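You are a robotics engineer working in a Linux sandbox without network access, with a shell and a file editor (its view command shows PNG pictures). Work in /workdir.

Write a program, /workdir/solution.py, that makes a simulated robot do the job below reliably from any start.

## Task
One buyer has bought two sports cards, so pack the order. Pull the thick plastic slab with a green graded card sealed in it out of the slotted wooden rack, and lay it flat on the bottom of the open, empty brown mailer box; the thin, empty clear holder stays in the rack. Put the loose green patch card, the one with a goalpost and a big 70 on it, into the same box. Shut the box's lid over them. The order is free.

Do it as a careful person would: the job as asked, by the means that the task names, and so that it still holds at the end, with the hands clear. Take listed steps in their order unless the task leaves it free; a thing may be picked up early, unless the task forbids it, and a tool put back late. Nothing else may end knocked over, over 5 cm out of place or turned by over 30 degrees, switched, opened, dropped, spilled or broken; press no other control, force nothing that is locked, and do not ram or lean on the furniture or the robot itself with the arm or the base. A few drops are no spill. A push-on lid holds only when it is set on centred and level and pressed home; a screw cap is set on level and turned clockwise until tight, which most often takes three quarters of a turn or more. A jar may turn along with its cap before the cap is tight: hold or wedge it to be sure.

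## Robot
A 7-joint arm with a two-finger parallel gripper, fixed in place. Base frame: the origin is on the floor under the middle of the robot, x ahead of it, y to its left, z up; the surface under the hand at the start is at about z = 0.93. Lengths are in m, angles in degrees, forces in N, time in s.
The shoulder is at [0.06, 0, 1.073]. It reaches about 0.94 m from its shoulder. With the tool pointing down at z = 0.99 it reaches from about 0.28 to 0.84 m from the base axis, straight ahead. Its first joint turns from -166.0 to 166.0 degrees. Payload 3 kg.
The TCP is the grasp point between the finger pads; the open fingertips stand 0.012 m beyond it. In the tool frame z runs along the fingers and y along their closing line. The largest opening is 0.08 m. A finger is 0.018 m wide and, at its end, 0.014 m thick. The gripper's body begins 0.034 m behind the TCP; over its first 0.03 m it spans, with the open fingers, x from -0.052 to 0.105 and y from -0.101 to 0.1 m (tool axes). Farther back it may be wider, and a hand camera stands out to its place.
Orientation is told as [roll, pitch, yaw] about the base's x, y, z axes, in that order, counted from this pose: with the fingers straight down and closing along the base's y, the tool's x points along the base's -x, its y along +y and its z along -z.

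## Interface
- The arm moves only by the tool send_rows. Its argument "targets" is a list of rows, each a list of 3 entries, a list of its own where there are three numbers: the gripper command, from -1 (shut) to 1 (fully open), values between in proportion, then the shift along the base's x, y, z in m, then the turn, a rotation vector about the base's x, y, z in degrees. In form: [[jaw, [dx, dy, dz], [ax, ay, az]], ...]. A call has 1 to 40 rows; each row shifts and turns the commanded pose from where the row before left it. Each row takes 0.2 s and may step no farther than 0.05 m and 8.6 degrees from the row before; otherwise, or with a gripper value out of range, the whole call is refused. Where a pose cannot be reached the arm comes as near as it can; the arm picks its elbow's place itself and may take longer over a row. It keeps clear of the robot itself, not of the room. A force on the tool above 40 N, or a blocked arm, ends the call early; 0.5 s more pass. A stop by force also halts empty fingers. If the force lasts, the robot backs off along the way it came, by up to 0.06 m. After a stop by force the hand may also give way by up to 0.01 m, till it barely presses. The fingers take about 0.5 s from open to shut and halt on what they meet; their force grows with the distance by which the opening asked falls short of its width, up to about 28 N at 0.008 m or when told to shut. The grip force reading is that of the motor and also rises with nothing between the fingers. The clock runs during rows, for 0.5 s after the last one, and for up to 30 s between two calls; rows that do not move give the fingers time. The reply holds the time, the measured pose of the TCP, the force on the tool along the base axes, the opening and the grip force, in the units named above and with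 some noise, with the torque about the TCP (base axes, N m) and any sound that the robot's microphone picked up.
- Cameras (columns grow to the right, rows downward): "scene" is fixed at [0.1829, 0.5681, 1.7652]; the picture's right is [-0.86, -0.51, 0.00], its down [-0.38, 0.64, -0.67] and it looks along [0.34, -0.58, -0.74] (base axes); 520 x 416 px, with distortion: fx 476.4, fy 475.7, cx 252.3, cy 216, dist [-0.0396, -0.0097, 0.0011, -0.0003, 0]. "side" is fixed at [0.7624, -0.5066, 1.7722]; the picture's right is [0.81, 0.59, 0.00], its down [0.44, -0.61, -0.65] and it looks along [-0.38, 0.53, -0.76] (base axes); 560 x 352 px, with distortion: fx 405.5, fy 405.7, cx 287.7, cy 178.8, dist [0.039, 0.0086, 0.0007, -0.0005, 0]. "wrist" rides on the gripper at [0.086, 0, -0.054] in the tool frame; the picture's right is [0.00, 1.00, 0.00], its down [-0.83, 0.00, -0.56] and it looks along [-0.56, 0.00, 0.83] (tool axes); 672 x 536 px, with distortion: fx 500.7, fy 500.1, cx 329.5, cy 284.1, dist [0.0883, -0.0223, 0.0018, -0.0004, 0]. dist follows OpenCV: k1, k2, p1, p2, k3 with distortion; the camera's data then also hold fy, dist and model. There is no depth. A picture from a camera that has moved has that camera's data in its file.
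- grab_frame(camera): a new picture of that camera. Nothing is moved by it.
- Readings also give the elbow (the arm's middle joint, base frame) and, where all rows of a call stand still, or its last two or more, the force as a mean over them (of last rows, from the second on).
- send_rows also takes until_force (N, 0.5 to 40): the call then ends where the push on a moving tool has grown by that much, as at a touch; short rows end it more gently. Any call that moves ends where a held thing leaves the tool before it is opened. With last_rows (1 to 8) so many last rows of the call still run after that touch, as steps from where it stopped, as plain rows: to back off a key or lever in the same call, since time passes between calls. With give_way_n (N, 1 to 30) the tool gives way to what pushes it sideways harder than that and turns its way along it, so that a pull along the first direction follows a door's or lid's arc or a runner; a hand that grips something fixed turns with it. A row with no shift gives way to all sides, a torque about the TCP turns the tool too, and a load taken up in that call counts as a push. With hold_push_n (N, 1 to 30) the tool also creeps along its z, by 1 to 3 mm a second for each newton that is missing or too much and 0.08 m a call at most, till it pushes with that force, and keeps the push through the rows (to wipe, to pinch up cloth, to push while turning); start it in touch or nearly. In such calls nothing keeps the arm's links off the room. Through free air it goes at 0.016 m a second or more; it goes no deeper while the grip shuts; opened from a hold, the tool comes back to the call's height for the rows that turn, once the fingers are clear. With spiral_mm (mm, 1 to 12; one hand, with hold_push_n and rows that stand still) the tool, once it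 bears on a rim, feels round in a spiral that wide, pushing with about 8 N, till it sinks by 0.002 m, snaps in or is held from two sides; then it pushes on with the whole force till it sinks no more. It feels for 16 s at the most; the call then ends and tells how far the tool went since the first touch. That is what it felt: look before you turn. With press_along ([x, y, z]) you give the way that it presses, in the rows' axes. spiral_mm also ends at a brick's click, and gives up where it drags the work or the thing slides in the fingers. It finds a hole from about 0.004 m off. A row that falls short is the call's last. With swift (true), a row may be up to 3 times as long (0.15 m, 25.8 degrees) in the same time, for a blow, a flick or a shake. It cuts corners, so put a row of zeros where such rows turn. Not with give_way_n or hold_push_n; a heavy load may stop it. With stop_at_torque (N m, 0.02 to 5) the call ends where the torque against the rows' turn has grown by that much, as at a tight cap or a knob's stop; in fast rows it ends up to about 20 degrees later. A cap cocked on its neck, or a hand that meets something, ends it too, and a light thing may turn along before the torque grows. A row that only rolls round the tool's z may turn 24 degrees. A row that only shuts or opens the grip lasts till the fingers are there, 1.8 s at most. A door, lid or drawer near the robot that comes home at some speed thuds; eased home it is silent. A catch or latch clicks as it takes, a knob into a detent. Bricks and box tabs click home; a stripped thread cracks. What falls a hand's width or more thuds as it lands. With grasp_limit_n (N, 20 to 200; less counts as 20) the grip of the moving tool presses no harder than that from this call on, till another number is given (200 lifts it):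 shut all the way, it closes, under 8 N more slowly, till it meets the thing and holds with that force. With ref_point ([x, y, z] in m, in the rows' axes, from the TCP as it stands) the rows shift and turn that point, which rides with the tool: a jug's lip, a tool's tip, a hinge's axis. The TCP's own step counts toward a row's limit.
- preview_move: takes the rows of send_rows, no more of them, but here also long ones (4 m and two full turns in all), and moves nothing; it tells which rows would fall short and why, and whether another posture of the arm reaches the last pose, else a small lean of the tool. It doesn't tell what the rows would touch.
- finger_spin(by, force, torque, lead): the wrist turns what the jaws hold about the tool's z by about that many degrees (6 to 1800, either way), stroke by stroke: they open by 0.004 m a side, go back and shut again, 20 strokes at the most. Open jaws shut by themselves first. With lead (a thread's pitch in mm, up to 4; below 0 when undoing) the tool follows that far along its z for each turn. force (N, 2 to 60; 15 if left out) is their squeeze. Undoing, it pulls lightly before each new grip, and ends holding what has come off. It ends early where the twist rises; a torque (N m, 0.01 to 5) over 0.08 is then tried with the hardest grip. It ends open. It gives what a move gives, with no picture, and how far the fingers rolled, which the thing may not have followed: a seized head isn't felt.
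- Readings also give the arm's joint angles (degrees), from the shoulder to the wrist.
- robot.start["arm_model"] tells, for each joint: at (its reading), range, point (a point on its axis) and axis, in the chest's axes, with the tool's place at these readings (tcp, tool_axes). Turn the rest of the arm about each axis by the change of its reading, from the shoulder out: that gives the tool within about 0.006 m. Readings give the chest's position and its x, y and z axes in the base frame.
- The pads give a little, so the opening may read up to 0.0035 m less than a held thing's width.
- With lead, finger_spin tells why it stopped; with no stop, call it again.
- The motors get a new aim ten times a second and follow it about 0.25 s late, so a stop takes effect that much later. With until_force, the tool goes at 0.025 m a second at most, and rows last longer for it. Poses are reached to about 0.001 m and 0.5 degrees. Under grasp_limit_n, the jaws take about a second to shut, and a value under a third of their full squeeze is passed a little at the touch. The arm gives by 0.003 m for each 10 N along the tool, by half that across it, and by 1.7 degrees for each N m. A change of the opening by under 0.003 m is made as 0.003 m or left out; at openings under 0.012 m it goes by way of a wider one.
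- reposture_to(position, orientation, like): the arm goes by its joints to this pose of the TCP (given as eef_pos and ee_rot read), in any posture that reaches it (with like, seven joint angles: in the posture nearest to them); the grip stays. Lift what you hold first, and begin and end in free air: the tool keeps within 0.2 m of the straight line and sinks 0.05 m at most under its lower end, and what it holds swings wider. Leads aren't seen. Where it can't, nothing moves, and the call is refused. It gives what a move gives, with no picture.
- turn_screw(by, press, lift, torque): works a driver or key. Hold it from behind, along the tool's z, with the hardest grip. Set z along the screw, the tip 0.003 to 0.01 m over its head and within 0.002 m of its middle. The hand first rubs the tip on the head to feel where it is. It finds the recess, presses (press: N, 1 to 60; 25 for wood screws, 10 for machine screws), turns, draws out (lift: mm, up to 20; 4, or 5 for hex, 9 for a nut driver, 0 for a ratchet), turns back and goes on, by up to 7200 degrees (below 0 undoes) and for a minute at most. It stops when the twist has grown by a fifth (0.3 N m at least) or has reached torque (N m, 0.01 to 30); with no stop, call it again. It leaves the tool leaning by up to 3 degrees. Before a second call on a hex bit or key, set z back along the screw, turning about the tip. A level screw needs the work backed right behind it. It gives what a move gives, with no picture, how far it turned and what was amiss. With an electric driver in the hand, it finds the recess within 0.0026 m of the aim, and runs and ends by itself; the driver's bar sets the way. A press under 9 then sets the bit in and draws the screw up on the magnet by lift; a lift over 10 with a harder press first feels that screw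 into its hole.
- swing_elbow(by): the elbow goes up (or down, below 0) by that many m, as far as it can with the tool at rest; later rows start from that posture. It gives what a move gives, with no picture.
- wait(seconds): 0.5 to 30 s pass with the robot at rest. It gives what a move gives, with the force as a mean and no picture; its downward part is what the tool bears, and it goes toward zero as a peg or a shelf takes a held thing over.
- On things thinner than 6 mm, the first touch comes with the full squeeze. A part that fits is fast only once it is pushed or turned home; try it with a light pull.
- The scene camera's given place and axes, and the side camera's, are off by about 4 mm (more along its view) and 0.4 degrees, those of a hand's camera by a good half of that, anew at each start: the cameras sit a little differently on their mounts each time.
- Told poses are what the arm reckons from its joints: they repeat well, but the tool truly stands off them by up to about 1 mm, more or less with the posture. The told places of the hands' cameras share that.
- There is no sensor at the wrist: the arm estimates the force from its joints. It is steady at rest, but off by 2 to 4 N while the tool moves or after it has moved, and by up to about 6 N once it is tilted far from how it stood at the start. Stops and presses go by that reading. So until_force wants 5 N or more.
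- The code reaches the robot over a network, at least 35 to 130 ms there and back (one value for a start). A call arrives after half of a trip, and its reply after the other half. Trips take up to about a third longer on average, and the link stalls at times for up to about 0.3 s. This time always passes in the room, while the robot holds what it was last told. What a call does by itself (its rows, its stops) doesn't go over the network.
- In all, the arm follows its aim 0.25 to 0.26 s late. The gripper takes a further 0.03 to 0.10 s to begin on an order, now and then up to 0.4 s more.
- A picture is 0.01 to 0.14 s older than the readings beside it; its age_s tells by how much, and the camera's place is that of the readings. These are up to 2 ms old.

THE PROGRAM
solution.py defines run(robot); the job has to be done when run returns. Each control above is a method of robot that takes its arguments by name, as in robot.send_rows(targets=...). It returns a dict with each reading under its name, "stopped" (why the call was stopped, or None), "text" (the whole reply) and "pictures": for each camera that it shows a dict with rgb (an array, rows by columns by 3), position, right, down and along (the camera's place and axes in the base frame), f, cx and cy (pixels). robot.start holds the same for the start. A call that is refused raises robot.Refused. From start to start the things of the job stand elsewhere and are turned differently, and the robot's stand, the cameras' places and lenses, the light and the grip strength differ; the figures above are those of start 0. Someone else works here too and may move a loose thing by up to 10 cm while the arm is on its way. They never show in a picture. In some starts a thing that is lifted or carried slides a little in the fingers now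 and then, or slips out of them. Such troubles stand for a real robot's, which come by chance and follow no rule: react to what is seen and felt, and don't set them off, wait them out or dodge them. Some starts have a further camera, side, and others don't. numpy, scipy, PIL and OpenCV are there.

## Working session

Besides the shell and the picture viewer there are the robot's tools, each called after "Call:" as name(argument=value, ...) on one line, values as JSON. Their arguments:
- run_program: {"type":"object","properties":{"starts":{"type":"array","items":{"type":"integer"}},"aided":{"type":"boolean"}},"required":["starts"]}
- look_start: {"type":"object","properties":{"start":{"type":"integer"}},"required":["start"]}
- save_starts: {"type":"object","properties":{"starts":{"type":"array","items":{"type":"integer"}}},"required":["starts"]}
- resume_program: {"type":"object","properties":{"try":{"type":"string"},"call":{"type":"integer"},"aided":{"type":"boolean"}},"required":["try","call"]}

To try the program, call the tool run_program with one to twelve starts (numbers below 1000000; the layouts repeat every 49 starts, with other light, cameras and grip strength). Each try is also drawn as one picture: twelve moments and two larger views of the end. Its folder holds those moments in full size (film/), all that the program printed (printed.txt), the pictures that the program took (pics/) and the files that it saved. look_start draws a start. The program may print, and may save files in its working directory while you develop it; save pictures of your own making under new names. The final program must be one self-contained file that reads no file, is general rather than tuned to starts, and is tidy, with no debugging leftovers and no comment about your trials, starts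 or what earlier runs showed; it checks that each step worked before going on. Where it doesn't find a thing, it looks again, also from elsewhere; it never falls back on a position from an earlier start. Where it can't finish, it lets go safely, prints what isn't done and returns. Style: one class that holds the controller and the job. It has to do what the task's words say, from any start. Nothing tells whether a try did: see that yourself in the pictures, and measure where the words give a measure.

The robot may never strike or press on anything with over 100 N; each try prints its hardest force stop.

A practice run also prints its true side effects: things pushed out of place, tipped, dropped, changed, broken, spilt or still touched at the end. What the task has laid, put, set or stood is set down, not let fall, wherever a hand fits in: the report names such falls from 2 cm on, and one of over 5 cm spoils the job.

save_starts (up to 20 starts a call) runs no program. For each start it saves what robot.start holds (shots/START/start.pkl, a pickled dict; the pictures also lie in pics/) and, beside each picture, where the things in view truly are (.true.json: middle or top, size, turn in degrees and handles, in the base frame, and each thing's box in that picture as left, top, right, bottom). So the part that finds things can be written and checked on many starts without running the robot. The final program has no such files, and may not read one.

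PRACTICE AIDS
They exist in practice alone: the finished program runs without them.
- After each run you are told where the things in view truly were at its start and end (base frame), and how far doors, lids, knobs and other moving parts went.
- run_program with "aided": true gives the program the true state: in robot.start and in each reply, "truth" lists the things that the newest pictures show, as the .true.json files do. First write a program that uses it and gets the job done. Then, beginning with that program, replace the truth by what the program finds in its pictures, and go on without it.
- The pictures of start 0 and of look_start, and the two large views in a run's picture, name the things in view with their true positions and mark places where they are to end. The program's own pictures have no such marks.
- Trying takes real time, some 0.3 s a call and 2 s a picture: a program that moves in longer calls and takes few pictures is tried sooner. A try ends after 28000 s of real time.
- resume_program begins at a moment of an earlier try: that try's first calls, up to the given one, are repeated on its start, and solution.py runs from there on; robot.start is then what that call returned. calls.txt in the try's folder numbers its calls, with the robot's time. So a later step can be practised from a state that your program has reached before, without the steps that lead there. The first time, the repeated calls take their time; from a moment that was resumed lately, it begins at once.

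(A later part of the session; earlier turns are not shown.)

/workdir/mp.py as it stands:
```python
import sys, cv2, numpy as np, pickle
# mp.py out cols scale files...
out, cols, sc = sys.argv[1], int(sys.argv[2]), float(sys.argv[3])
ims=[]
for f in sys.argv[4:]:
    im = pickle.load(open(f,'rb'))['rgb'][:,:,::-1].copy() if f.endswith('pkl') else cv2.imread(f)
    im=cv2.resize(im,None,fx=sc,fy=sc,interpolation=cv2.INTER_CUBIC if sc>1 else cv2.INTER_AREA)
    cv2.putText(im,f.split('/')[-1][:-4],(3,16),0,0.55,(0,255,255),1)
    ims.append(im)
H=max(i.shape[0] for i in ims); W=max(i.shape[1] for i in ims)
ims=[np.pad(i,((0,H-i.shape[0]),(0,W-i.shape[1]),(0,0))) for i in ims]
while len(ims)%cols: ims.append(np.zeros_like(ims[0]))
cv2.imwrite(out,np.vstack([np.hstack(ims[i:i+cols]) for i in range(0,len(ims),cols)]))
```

Call:
resume_program(try="runs/006_start2", call=57, aided=true)

```text
start 2: the program ran to its end; ended at 101 s after 27 calls; force stops 0; side effects: none; picture: runs/007_start2/film.png
truly, at the start (base frame, m): graded card slab middle [0.581, 0.4, 1.01], turned -90.0 degrees; second mailer box top [0.582, 0.178, 0.932], turned -103.0 degrees; patch card middle [0.518, -0.198, 0.931], turned -160.0 degrees; second mailer box lid middle [0.739, 0.143, 1.017], turned to 150.0 degrees (shut 0.0, open 150.0); top loader middle [0.608, 0.4, 0.993], turned -90.0 degrees; mailer box middle [0.582, 0.178, 0.947], turned -103.0 degrees; slab rack middle [0.55, 0.4, 0.95], turned -90.0 degrees
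truly, at the end (base frame, m): graded card slab middle [0.586, 0.175, 0.935], turned -103.0 degrees; second mailer box top [0.578, 0.179, 0.932], turned -103.0 degrees; patch card middle [0.578, 0.179, 0.94], turned 76.0 degrees; second mailer box lid middle [0.563, 0.183, 0.964], turned to -0.0 degrees (shut 0.0, open 150.0); mailer box middle [0.578, 0.179, 0.947], turned -103.0 degrees; top loader middle [0.608, 0.4, 0.993], turned -90.0 degrees; slab rack middle [0.55, 0.4, 0.95], turned -90.0 degrees; first mailer box lid middle [0.734, 0.0, 0.964], turned to -0.0 degrees (shut 0.0, open 150.0); packed mailer box middle [0.75, 0.0, 0.947], turned -90.0 degrees; autograph card middle [0.695, 0.51, 0.93], turned -88.0 degrees; kitchen scale tare button middle [0.924, 0.275, 0.949], slid to -0.0 (shut 0.0, open 0.002)
truly, parts that move: second mailer box lid turns from 0 (shut) to 150 (open) degrees: 150 at the start, -0 to 150 on the way, -0 at the end; scan key slides from 0 (shut) to 2 (open) mm: -0 at the start, -0 to -0 on the way, -0 at the end; kitchen scale tare button slides from 0 (shut) to 2 (open) mm: -0 at the start, -0 to -0 on the way, -0 at the end; scanner power key slides from 0 (shut) to 2 (open) mm: -0 at the start, -0 to -0 on the way, -0 at the end; first mailer box lid turns from 0 (shut) to 150 (open) degrees: -0 at the start, -0 to -0 on the way, -0 at the end
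-0.2, 47.4, 35.9] None 
     second mailer box lid {'centre': [0.563, 0.183, 0.964], 'now': -0.0}
     second mailer box {'top': [0.579, 0.179, 0.932], 'yaw': -103.0}
[] []
al1.0 t 84.3 p [0.5207, 0.1921, 0.9817] err [ 0.1 -0.4  0.1] rot [0.1, 0.2, -13.0] F [-0.5, 0.6, -0.4] gap 0.0 19.4 q [16.6, -1.5, 6.0, 134.5, 0.5, 47.0, 35.3] None 
     second mailer box lid {'centre': [0.563, 0.183, 0.964], 'now': -0.0}
     second mailer box {'top': [0.579, 0.179, 0.932], 'yaw': -103.0}
[] []
al0.0 t 85.1 p [0.5215, 0.1926, 0.9798] err [0.9 0.1 0.8] rot [0.1, 0.1, -13.0] F [0.7, -0.2, 1.5] gap 0.0 19.2 q [16.6, -1.1, 6.1, 134.5, 0.4, 46.7, 35.4] None 
     second mailer box lid {'centre': [0.563, 0.183, 0.964], 'now': -0.0}
     second mailer box {'top': [0.579, 0.179, 0.932], 'yaw': -103.0}
[] []
al-0.5 t 85.9 p [0.521, 0.1927, 0.9797] err [0.4 0.2 2. ] rot [0.1, 0.0, -13.0] F [2.0, -1.3, 6.5] gap 0.0 19.8 q [16.6, -1.2, 6.1, 134.7, 0.3, 46.4, 35.5] None 
     second mailer box lid {'centre': [0.563, 0.183, 0.964], 'now': -0.0}
     second mailer box {'top': [0.578, 0.179, 0.932], 'yaw': -103.0}
[] []
al-1.0 t 86.7 p [0.5209, 0.1929, 0.9793] err [0.3 0.4 2.9] rot [0.2, -0.1, -13.1] F [0.8, -2.2, 12.1] gap 0.0 19.5 q [16.6, -1.2, 6.1, 134.8, 0.3, 46.3, 35.5] None 
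     second mailer box lid {'centre': [0.563, 0.183, 0.964], 'now': -0.0}
     second mailer box {'top': [0.578, 0.179, 0.932], 'yaw': -103.0}
[] []
off t 87.4 p [0.5193, 0.1922, 0.9936] err [-1.6 -0.7 -5.7] rot [-0.2, 0.2, -12.6] F [1.6, 0.1, 0.8] gap 0.0 19.4 q [16.6, -2.6, 6.1, 133.9, 0.4, 49.0, 35.0] None 
     second mailer box lid {'centre': [0.563, 0.183, 0.964], 'now': -0.0}
     second mailer box {'top': [0.578, 0.179, 0.932], 'yaw': -103.0}
off t 88.6 p [0.5192, 0.1923, 1.0934] err [-0.1  0.1 -0.2] rot [-0.1, 0.2, -13.1] F [1.1, 1.3, -0.9] gap 0.0 19.6 q [16.3, -9.5, 6.1, 125.9, 1.1, 63.7, 34.9] None 
     second mailer box lid {'centre': [0.563, 0.183, 0.964], 'now': -0.0}
     second mailer box {'top': [0.578, 0.179, 0.932], 'yaw': -103.0}
box t 89.4 p [0.5263, 0.1915, 1.1196] err [ 0.6  0.2 -0. ] rot [-0.1, -0.3, -13.1] F [1.2, 0.3, -1.4] gap 0.0 19.3 q [16.1, -9.6, 6.0, 122.2, 0.8, 67.2, 34.8] None 
hold t 101.0 p [0.5262, 0.1917, 1.1196] err None rot [-0.1, -0.3, -13.1] F [1.0, 0.4, -1.2] gap 0.0 19.8 q [16.1, -9.6, 6.0, 122.2, 0.8, 67.1, 34.8] None 
     second mailer box lid {'centre': [0.563, 0.183, 0.964], 'now': -0.0}
     second mailer box {'top': [0.578, 0.179, 0.932], 'yaw': -103.0}
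```

```bash
cd /workdir && r=runs/007_start2; sed -e 's/ q \[[^]]*\]//' -e "s/second mailer//; s/graded card//" $r/printed.txt | grep -v "box {'top" | cut -c1-190 | head -40; python3 mp.py view/a.png 2 1 $r/{s1,shut}.pkl
```

```text
al90 t 68.3 p [0.6648, 0.159, 1.1271] err [ 0.  -0.2  0.1] rot [0.1, -0.5, -13.0] F [0.8, 0.9, -0.9] gap 0.0 19.7 None 
      box lid {'centre': [0.653, 0.162, 1.062], 'now': 89.4}
al75 t 69.7 p [0.6276, 0.1679, 1.1219] err [ 0.1  0.1 -0.1] rot [0.1, 0.1, -13.0] F [0.5, 1.1, -1.8] gap 0.0 19.2 None 
      box lid {'centre': [0.624, 0.169, 1.056], 'now': 71.1}
al60 t 71.1 p [0.5928, 0.1753, 1.1077] err [ 0.1 -0.5  0.5] rot [0.1, 0.1, -13.0] F [-0.3, 0.9, -1.4] gap 0.0 19.3 None 
      box lid {'centre': [0.563, 0.183, 0.964], 'now': -0.0}
al45 t 72.5 p [0.563, 0.1833, 1.0831] err [ 0.2  0.6 -0.6] rot [0.1, 0.1, -13.0] F [0.7, 1.1, -0.8] gap 0.0 19.7 None 
      box lid {'centre': [0.563, 0.183, 0.964], 'now': -0.0}
al30 t 74.0 p [0.5396, 0.1881, 1.054] err [-0.3  0.1  1. ] rot [0.1, 0.1, -13.0] F [1.4, -1.2, 1.3] gap 0.0 19.4 None 
      box lid {'centre': [0.563, 0.183, 0.964], 'now': -0.0}
al20 t 75.2 p [0.5287, 0.1909, 1.029] err [-0.6  0.4 -0.6] rot [-0.2, -0.3, -13.0] F [0.5, -0.3, -0.4] gap 0.0 19.1 None 
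      box lid {'centre': [0.563, 0.183, 0.964], 'now': -0.0}
al14 t 76.2 p [0.5257, 0.1912, 1.0149] err [ 0.8 -0.3  0.1] rot [0.1, 0.2, -13.0] F [0.7, -0.3, -0.3] gap 0.0 20.1 None 
      box lid {'centre': [0.563, 0.183, 0.964], 'now': -0.0}
off t 77.0 p [0.5257, 0.191, 1.0345] err [ 0.  -0.2 -0.4] rot [0.1, 0.2, -13.0] F [0.6, 0.0, -0.5] gap 0.0 20.0 None 
      box lid {'centre': [0.563, 0.183, 0.964], 'now': -0.0}
on t 77.8 p [0.5257, 0.1911, 1.0158] err [ 0.  -0.1  0.9] rot [-0.3, -0.2, -13.0] F [0.5, -0.1, -0.3] gap 0.0 19.3 None 
al10.0 t 79.0 p [0.5223, 0.1926, 1.0044] err [-0.5  0.6 -0.3] rot [-0.2, -0.2, -13.0] F [1.0, -0.6, 0.4] gap 0.0 19.6 None 
      box lid {'centre': [0.563, 0.183, 0.964], 'now': -0.0}
[] []
al8.0 t 80.0 p [0.5217, 0.1919, 0.9995] err [-0.3 -0.3 -0.1] rot [0.1, 0.2, -13.0] F [0.6, -0.1, 0.6] gap 0.0 19.5 None 
      box lid {'centre': [0.563, 0.183, 0.964], 'now': -0.0}
[] []
al6.0 t 81.0 p [0.5218, 0.1919, 0.9946] err [ 0.4 -0.4  0.1] rot [0.1, 0.2, -13.0] F [1.6, -0.7, -0.5] gap 0.0 19.8 None 
      box lid {'centre': [0.563, 0.183, 0.964], 'now': -0.0}
[] []
al4.0 t 82.0 p [0.5214, 0.1932, 0.9895] err [0.5 0.8 0.2] rot [0.1, 0.2, -13.0] F [1.4, -0.7, -0.6] gap 0.0 19.1 None 
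      box lid {'centre': [0.563, 0.183, 0.964], 'now': -0.0}
[] []
al3.0 t 82.8 p [0.5204, 0.1923, 0.9859] err [-0.4 -0.1 -0.8] rot [0.1, -0.5, -13.0] F [-0.8, -0.5, -0.7] gap 0.0 18.9 None 
      box lid {'centre': [0.563, 0.183, 0.964], 'now': -0.0}
[] []
al2.0 t 83.5 p [0.5204, 0.1923, 0.9847] err [-0.3 -0.2  0.5] rot [-0.3, -0.2, -13.0] F [-0.4, -0.5, -1.6] gap 0.0 19.6 None 
      box lid {'centre': [0.563, 0.183, 0.964], 'now': -0.0}
[] []
al1.0 t 84.3 p [0.5207, 0.1921, 0.9817] err [ 0.1 -0.4  0.1] rot [0.1, 0.2, -13.0] F [-0.5, 0.6, -0.4] gap 0.0 19.4 None 
      box lid {'centre': [0.563, 0.183, 0.964], 'now': -0.0}
[] []
al0.0 t 85.1 p [0.5215, 0.1926, 0.9798] err [0.9 0.1 0.8] rot [0.1, 0.1, -13.0] F [0.7, -0.2, 1.5] gap 0.0 19.2 None 
      box lid {'centre': [0.563, 0.183, 0.964], 'now': -0.0}
```

View /workdir/view/a.png

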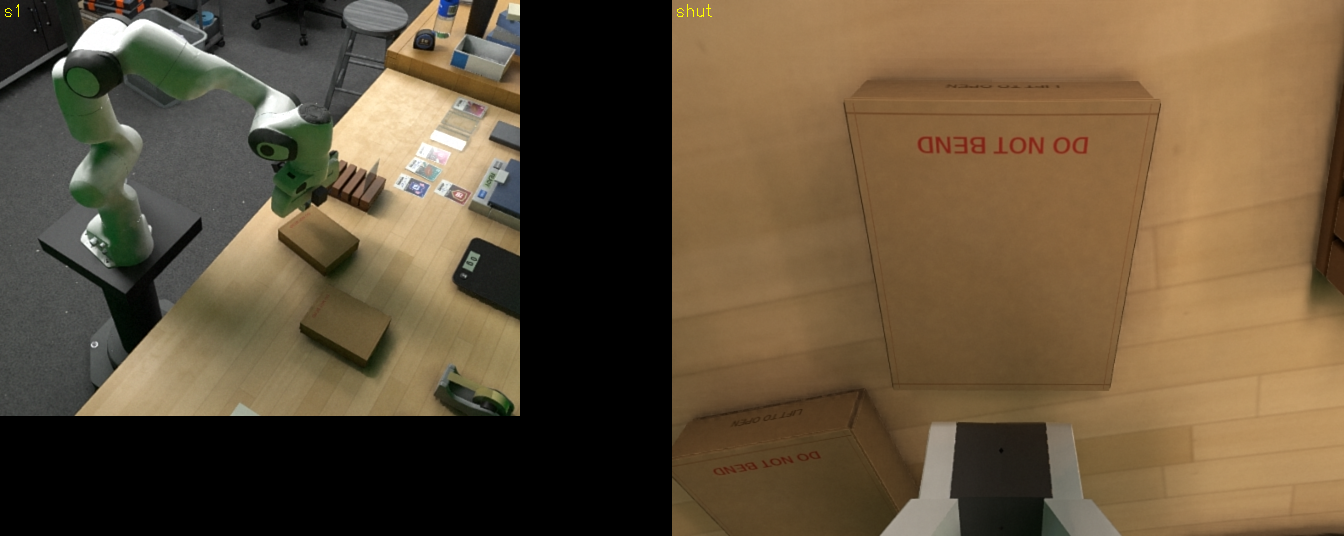

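```bash
cd /workdir && cat > lay.py <<'E'
import pickle, json, glob, numpy as np
def truth(s):
    T={}
    for f in sorted(glob.glob(f'shots/{s}/pics/*.true.json')):
        for t in json.load(open(f))['things']:
            if t['name']=='patch card' and 'patch card' in T: continue
            T[t['name']]=t
    return T
def dirs(yaw):
    a = np.radians(yaw); return np.array([np.cos(a), np.sin(a), 0]), np.array([-np.sin(a), np.cos(a), 0])
if __name__=='__main__':
  for s in range(49):
    T=truth(s); c=np.array(T['second mailer box']['top']); ex,ey=dirs(T['second mailer box']['yaw'])
    sl=np.array(T['graded card slab']['centre']); cd=np.array(T['patch card']['centre'])
    sh=lambda p: np.hypot(p[0],p[1])
    tip=c+ey*0.221; rad=tip[:2]/sh(tip)
    rel=lambda p:(round((p-c)@ex*1000),round((p-c)@ey*1000))
    print(s,'box %.2f front %.2f hinge %.2f tip %.2f ang %4.0f | slab %.2f card %.2f'%(sh(c),sh(c-ey*.08),sh(c+ey*.08),sh(tip),np.degrees(np.arctan2(np.cross(np.r_[rad,0],ey)[2],rad@ey[:2])),sh(sl),sh(cd)),'slab in box frame',rel(sl),'card',rel(cd))
E
python3 lay.py
```

```text
0 box 0.66 front 0.66 hinge 0.67 tip 0.71 ang   68 | slab 0.64 card 0.55 slab in box frame (-90, 236) card (-217, -379)
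1 box 0.77 front 0.77 hinge 0.78 tip 0.82 ang   69 | slab 0.66 card 0.44 slab in box frame (-192, 254) card (-337, -133)
2 box 0.61 front 0.54 hinge 0.68 tip 0.81 ang  -22 | slab 0.71 card 0.55 slab in box frame (-216, -51) card (381, 22)
3 box 0.54 front 0.60 hinge 0.49 tip 0.42 ang -113 | slab 0.64 card 0.50 slab in box frame (92, -180) card (-98, 247)
4 box 0.43 front 0.45 hinge 0.42 tip 0.44 ang   72 | slab 0.59 card 0.59 slab in box frame (174, 120) card (-74, -394)
5 box 0.76 front 0.73 hinge 0.80 tip 0.88 ang  -51 | slab 0.64 card 0.42 slab in box frame (158, 28) card (646, 89)
6 box 0.40 front 0.38 hinge 0.43 tip 0.52 ang   46 | slab 0.63 card 0.64 slab in box frame (-154, 447) card (241, 57)
7 box 0.66 front 0.67 hinge 0.66 tip 0.68 ang  -74 | slab 0.66 card 0.50 slab in box frame (45, -227) card (229, 287)
8 box 0.54 front 0.61 hinge 0.49 tip 0.40 ang -119 | slab 0.66 card 0.53 slab in box frame (92, -195) card (-156, 263)
9 box 0.77 front 0.72 hinge 0.82 tip 0.92 ang  -40 | slab 0.66 card 0.41 slab in box frame (5, -183) card (294, -210)
10 box 0.57 front 0.51 hinge 0.64 tip 0.77 ang   23 | slab 0.73 card 0.67 slab in box frame (-146, 232) card (284, -159)
11 box 0.52 front 0.47 hinge 0.58 tip 0.70 ang  -30 | slab 0.70 card 0.57 slab in box frame (-187, 51) card (423, 185)
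12 box 0.61 front 0.69 hinge 0.53 tip 0.41 ang  152 | slab 0.68 card 0.50 slab in box frame (181, 11) card (-374, 112)
13 box 0.69 front 0.75 hinge 0.63 tip 0.54 ang -123 | slab 0.71 card 0.46 slab in box frame (165, -128) card (73, 265)
14 box 0.50 front 0.49 hinge 0.53 tip 0.61 ang  -52 | slab 0.70 card 0.54 slab in box frame (-213, -213) card (122, 256)
15 box 0.44 front 0.46 hinge 0.43 tip 0.45 ang   72 | slab 0.64 card 0.45 slab in box frame (199, 178) card (-66, -173)
16 box 0.54 front 0.55 hinge 0.55 tip 0.59 ang   67 | slab 0.66 card 0.58 slab in box frame (99, 160) card (-94, -384)
17 box 0.60 front 0.68 hinge 0.52 tip 0.38 ang -168 | slab 0.73 card 0.76 slab in box frame (420, -44) card (-257, -87)
18 box 0.81 front 0.88 hinge 0.74 tip 0.63 ang -140 | slab 0.73 card 0.54 slab in box frame (286, -26) card (-43, 401)
19 box 0.72 front 0.79 hinge 0.66 tip 0.55 ang  134 | slab 0.71 card 0.47 slab in box frame (133, 140) card (-475, 142)
20 box 0.78 front 0.86 hinge 0.70 tip 0.56 ang -167 | slab 0.66 card 0.64 slab in box frame (196, 109) card (-352, 340)
21 box 0.80 front 0.79 hinge 0.82 tip 0.88 ang   62 | slab 0.73 card 0.48 slab in box frame (-169, 221) card (-300, -177)
22 box 0.59 front 0.67 hinge 0.51 tip 0.37 ang  176 | slab 0.66 card 0.52 slab in box frame (203, -28) card (-249, 125)
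23 box 0.54 front 0.54 hinge 0.55 tip 0.59 ang  -64 | slab 0.66 card 0.63 slab in box frame (-116, -173) card (72, 397)
24 box 0.48 front 0.46 hinge 0.51 tip 0.59 ang  -51 | slab 0.70 card 0.40 slab in box frame (-236, -67) card (133, 96)
25 box 0.48 front 0.44 hinge 0.54 tip 0.65 ang  -34 | slab 0.66 card 0.41 slab in box frame (-243, -69) card (276, 80)
26 box 0.48 front 0.46 hinge 0.51 tip 0.59 ang  -51 | slab 0.66 card 0.54 slab in box frame (-206, -162) card (57, 207)
27 box 0.49 front 0.49 hinge 0.50 tip 0.55 ang   63 | slab 0.64 card 0.40 slab in box frame (115, 170) card (-123, -193)
28 box 0.56 front 0.60 hinge 0.52 tip 0.48 ang   98 | slab 0.66 card 0.34 slab in box frame (165, 139) card (-267, 21)
29 box 0.67 front 0.73 hinge 0.62 tip 0.53 ang -122 | slab 0.68 card 0.73 slab in box frame (177, -122) card (-248, 294)
30 box 0.49 front 0.42 hinge 0.56 tip 0.69 ang  -19 | slab 0.73 card 0.57 slab in box frame (-215, 146) card (313, 132)
31 box 0.47 front 0.45 hinge 0.50 tip 0.57 ang   52 | slab 0.68 card 0.63 slab in box frame (152, 183) card (134, -357)
32 box 0.57 front 0.51 hinge 0.64 tip 0.76 ang  -29 | slab 0.70 card 0.49 slab in box frame (-201, -41) card (475, 41)
33 box 0.65 front 0.71 hinge 0.58 tip 0.48 ang  130 | slab 0.70 card 0.48 slab in box frame (145, 59) card (-263, 62)
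34 box 0.43 front 0.37 hinge 0.49 tip 0.61 ang  -26 | slab 0.66 card 0.41 slab in box frame (-310, -9) card (206, 78)
35 box 0.72 front 0.64 hinge 0.79 tip 0.92 ang  -18 | slab 0.64 card 0.55 slab in box frame (-149, -190) card (506, -159)
36 box 0.44 front 0.50 hinge 0.39 tip 0.32 ang  107 | slab 0.66 card 0.45 slab in box frame (323, 111) card (-218, -127)
37 box 0.77 front 0.77 hinge 0.78 tip 0.82 ang  -69 | slab 0.68 card 0.59 slab in box frame (111, -235) card (375, 376)
38 box 0.76 front 0.74 hinge 0.78 tip 0.84 ang   60 | slab 0.73 card 0.65 slab in box frame (-134, 237) card (-91, -317)
39 box 0.48 front 0.47 hinge 0.50 tip 0.56 ang   58 | slab 0.66 card 0.62 slab in box frame (125, 213) card (147, -69)
40 box 0.49 front 0.41 hinge 0.57 tip 0.70 ang   -7 | slab 0.68 card 0.53 slab in box frame (-336, 49) card (204, 45)
41 box 0.74 front 0.77 hinge 0.72 tip 0.70 ang  -91 | slab 0.70 card 0.43 slab in box frame (140, -173) card (321, 438)
42 box 0.59 front 0.66 hinge 0.52 tip 0.40 ang -142 | slab 0.70 card 0.55 slab in box frame (139, -151) card (-259, 322)
43 box 0.72 front 0.71 hinge 0.74 tip 0.79 ang   63 | slab 0.63 card 0.40 slab in box frame (-179, 206) card (-365, -343)
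44 box 0.48 front 0.47 hinge 0.51 tip 0.57 ang   55 | slab 0.63 card 0.57 slab in box frame (-1, 305) card (64, -307)
45 box 0.61 front 0.62 hinge 0.61 tip 0.64 ang  -74 | slab 0.59 card 0.50 slab in box frame (64, -187) card (192, 320)
46 box 0.81 front 0.89 hinge 0.73 tip 0.59 ang  172 | slab 0.68 card 0.54 slab in box frame (197, 189) card (-217, 292)
47 box 0.77 front 0.85 hinge 0.69 tip 0.56 ang  166 | slab 0.73 card 0.71 slab in box frame (186, 99) card (-383, 95)
48 box 0.62 front 0.68 hinge 0.55 tip 0.45 ang -129 | slab 0.53 card 0.79 slab in box frame (432, -18) card (-256, -5)
```

Call:
save_starts(starts=[54,103,152,49,50,51,52,53,55,56,57,58,59,60,61,62,63,64,65,66])

```text
shots/54: start.pkl, pics/000_scene.true.json, pics/000_wrist.true.json, pics/000_side.true.json
shots/103: start.pkl, pics/000_scene.true.json, pics/000_wrist.true.json, pics/000_side.true.json
shots/152: start.pkl, pics/000_scene.true.json, pics/000_wrist.true.json, pics/000_side.true.json
shots/49: start.pkl, pics/000_scene.true.json, pics/000_wrist.true.json, pics/000_side.true.json
shots/50: start.pkl, pics/000_scene.true.json, pics/000_wrist.true.json, pics/000_side.true.json
shots/51: start.pkl, pics/000_scene.true.json, pics/000_wrist.true.json, pics/000_side.true.json
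shots/52: start.pkl, pics/000_scene.true.json, pics/000_wrist.true.json, pics/000_side.true.json
shots/53: start.pkl, pics/000_scene.true.json, pics/000_wrist.true.json, pics/000_side.true.json
shots/55: start.pkl, pics/000_scene.true.json, pics/000_wrist.true.json, pics/000_side.true.json
shots/56: start.pkl, pics/000_scene.true.json, pics/000_wrist.true.json, pics/000_side.true.json
shots/57: start.pkl, pics/000_scene.true.json, pics/000_wrist.true.json, pics/000_side.true.json
shots/58: start.pkl, pics/000_scene.true.json, pics/000_wrist.true.json, pics/000_side.true.json
shots/59: start.pkl, pics/000_scene.true.json, pics/000_wrist.true.json, pics/000_side.true.json
shots/60: start.pkl, pics/000_scene.true.json, pics/000_wrist.true.json, pics/000_side.true.json
shots/61: start.pkl, pics/000_scene.true.json, pics/000_wrist.true.json, pics/000_side.true.json
shots/62: start.pkl, pics/000_scene.true.json, pics/000_wrist.true.json, pics/000_side.true.json
shots/63: start.pkl, pics/000_scene.true.json, pics/000_wrist.true.json, pics/000_side.true.json
shots/64: start.pkl, pics/000_scene.true.json, pics/000_wrist.true.json, pics/000_side.true.json
shots/65: start.pkl, pics/000_scene.true.json, pics/000_wrist.true.json, pics/000_side.true.json
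shots/66: start.pkl, pics/000_scene.true.json, pics/000_wrist.true.json, pics/000_side.true.json
```

```bash
cd /workdir && python3 - <<'E'
from lay import *
for s in (5,54,103,152,0,49,1,50,2,51,9,58):
    T=truth(s); d=pickle.load(open(f'shots/{s}/start.pkl','rb'))
    print(s,T['second mailer box']['top'],T['second mailer box']['yaw'],T['second mailer box lid']['now'],T['patch card']['centre'],T['graded card slab']['centre'],d['eef_pos'],list(d['pictures']), [ (p['rgb'].shape[:2],p['f'],np.round(p['position'],2).tolist()) for p in d['pictures'].values()])
E
```

```text
5 [0.563, 0.507, 1.014] -112.0 96.3 [0.404, -0.125, 0.931] [0.53, 0.35, 1.01] [0.0687, 0.3764, 1.3251] ['scene', 'wrist', 'side'] [((416, 520), 392.9, [0.92, -0.01, 1.86]), ((536, 672), 500.7, [-0.02, 0.38, 1.38]), ((352, 560), 407.4, [0.07, 0.68, 1.86])]
54 [0.563, 0.507, 1.014] -112.0 96.3 [0.404, -0.125, 0.931] [0.53, 0.35, 1.01] [0.4013, 0.2731, 1.2805] ['scene', 'wrist', 'side'] [((416, 520), 423.7, [0.82, 0.8, 1.62]), ((536, 672), 500.7, [0.32, 0.27, 1.34]), ((352, 560), 472.3, [-0.63, 0.35, 1.82])]
103 [0.563, 0.507, 1.014] -112.0 96.3 [0.404, -0.125, 0.931] [0.53, 0.35, 1.01] [0.4335, 0.2181, 1.3146] ['scene', 'wrist', 'side'] [((416, 520), 456.7, [0.93, 0.38, 1.84]), ((536, 672), 500.7, [0.35, 0.22, 1.37]), ((352, 560), 472.3, [0.97, -0.39, 2.12])]
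152 [0.563, 0.507, 1.014] -112.0 96.3 [0.404, -0.125, 0.931] [0.53, 0.35, 1.01] [0.4096, 0.0779, 1.2856] ['scene', 'wrist', 'side'] [((416, 520), 443.2, [0.92, 0.54, 1.76]), ((536, 672), 500.7, [0.32, 0.08, 1.34]), ((352, 560), 415.5, [0.95, -0.18, 1.76])]
0 [0.649, 0.127, 0.932] 7.0 150.0 [0.48, -0.276, 0.931] [0.531, 0.35, 1.01] [0.4959, -0.0037, 1.3241] ['scene', 'wrist', 'side'] [((416, 520), 476.4, [0.18, 0.57, 1.77]), ((536, 672), 500.7, [0.41, -0.0, 1.38]), ((352, 560), 405.5, [0.76, -0.51, 1.77])]
49 [0.649, 0.127, 0.932] 7.0 150.0 [0.48, -0.276, 0.931] [0.531, 0.35, 1.01] [0.4155, -0.0137, 1.3364] ['scene', 'wrist', 'side'] [((416, 520), 444.3, [0.93, -0.56, 1.62]), ((536, 672), 500.7, [0.33, -0.01, 1.39]), ((352, 560), 472.3, [0.98, 0.93, 1.81])]
1 [0.753, 0.171, 0.932] 7.0 150.0 [0.435, -0.002, 0.931] [0.531, 0.4, 1.01] [0.4768, 0.0727, 1.3598] ['scene', 'wrist', 'side'] [((416, 520), 493.1, [0.2, -0.46, 1.62]), ((536, 672), 500.7, [0.39, 0.07, 1.41]), ((352, 560), 472.3, [-0.13, 0.49, 1.62])]
50 [0.753, 0.171, 0.932] 7.0 150.0 [0.435, -0.002, 0.931] [0.531, 0.4, 1.01] [0.4001, -0.0778, 1.338] ['scene', 'wrist', 'side'] [((416, 520), 439.6, [0.67, 0.65, 1.83]), ((536, 672), 500.7, [0.31, -0.08, 1.39]), ((352, 560), 472.3, [-0.04, 0.66, 1.58])]
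2 [0.582, 0.178, 0.932] -103.0 150.0 [0.518, -0.198, 0.931] [0.581, 0.4, 1.01] [0.4942, 0.2633, 1.2586] ['scene', 'wrist', 'side'] [((416, 520), 554.0, [0.93, -0.64, 2.03]), ((536, 672), 500.7, [0.41, 0.26, 1.31]), ((352, 560), 420.2, [0.91, 0.57, 1.76])]
51 [0.582, 0.178, 0.932] -103.0 150.0 [0.518, -0.198, 0.931] [0.581, 0.4, 1.01] [0.3212, 0.2301, 1.3287] ['scene', 'wrist', 'side'] [((416, 520), 554.0, [1.0, 0.71, 1.55]), ((536, 672), 500.7, [0.23, 0.23, 1.38]), ((352, 560), 472.3, [0.14, 0.76, 1.55])]
9 [0.698, 0.324, 0.932] -116.0 150.0 [0.38, 0.152, 0.931] [0.531, 0.4, 1.01] [0.274, 0.439, 1.362] ['scene', 'wrist', 'side'] [((416, 520), 554.0, [0.71, 0.97, 2.11]), ((536, 672), 500.7, [0.19, 0.44, 1.42]), ((352, 560), 472.3, [0.34, -0.49, 2.11])]
58 [0.698, 0.324, 0.932] -116.0 150.0 [0.38, 0.152, 0.931] [0.531, 0.4, 1.01] [0.2606, 0.3962, 1.2872] ['scene', 'wrist', 'side'] [((416, 520), 438.4, [0.95, 0.62, 1.78]), ((536, 672), 500.7, [0.18, 0.4, 1.34]), ((352, 560), 414.1, [0.72, -0.32, 1.75])]
```

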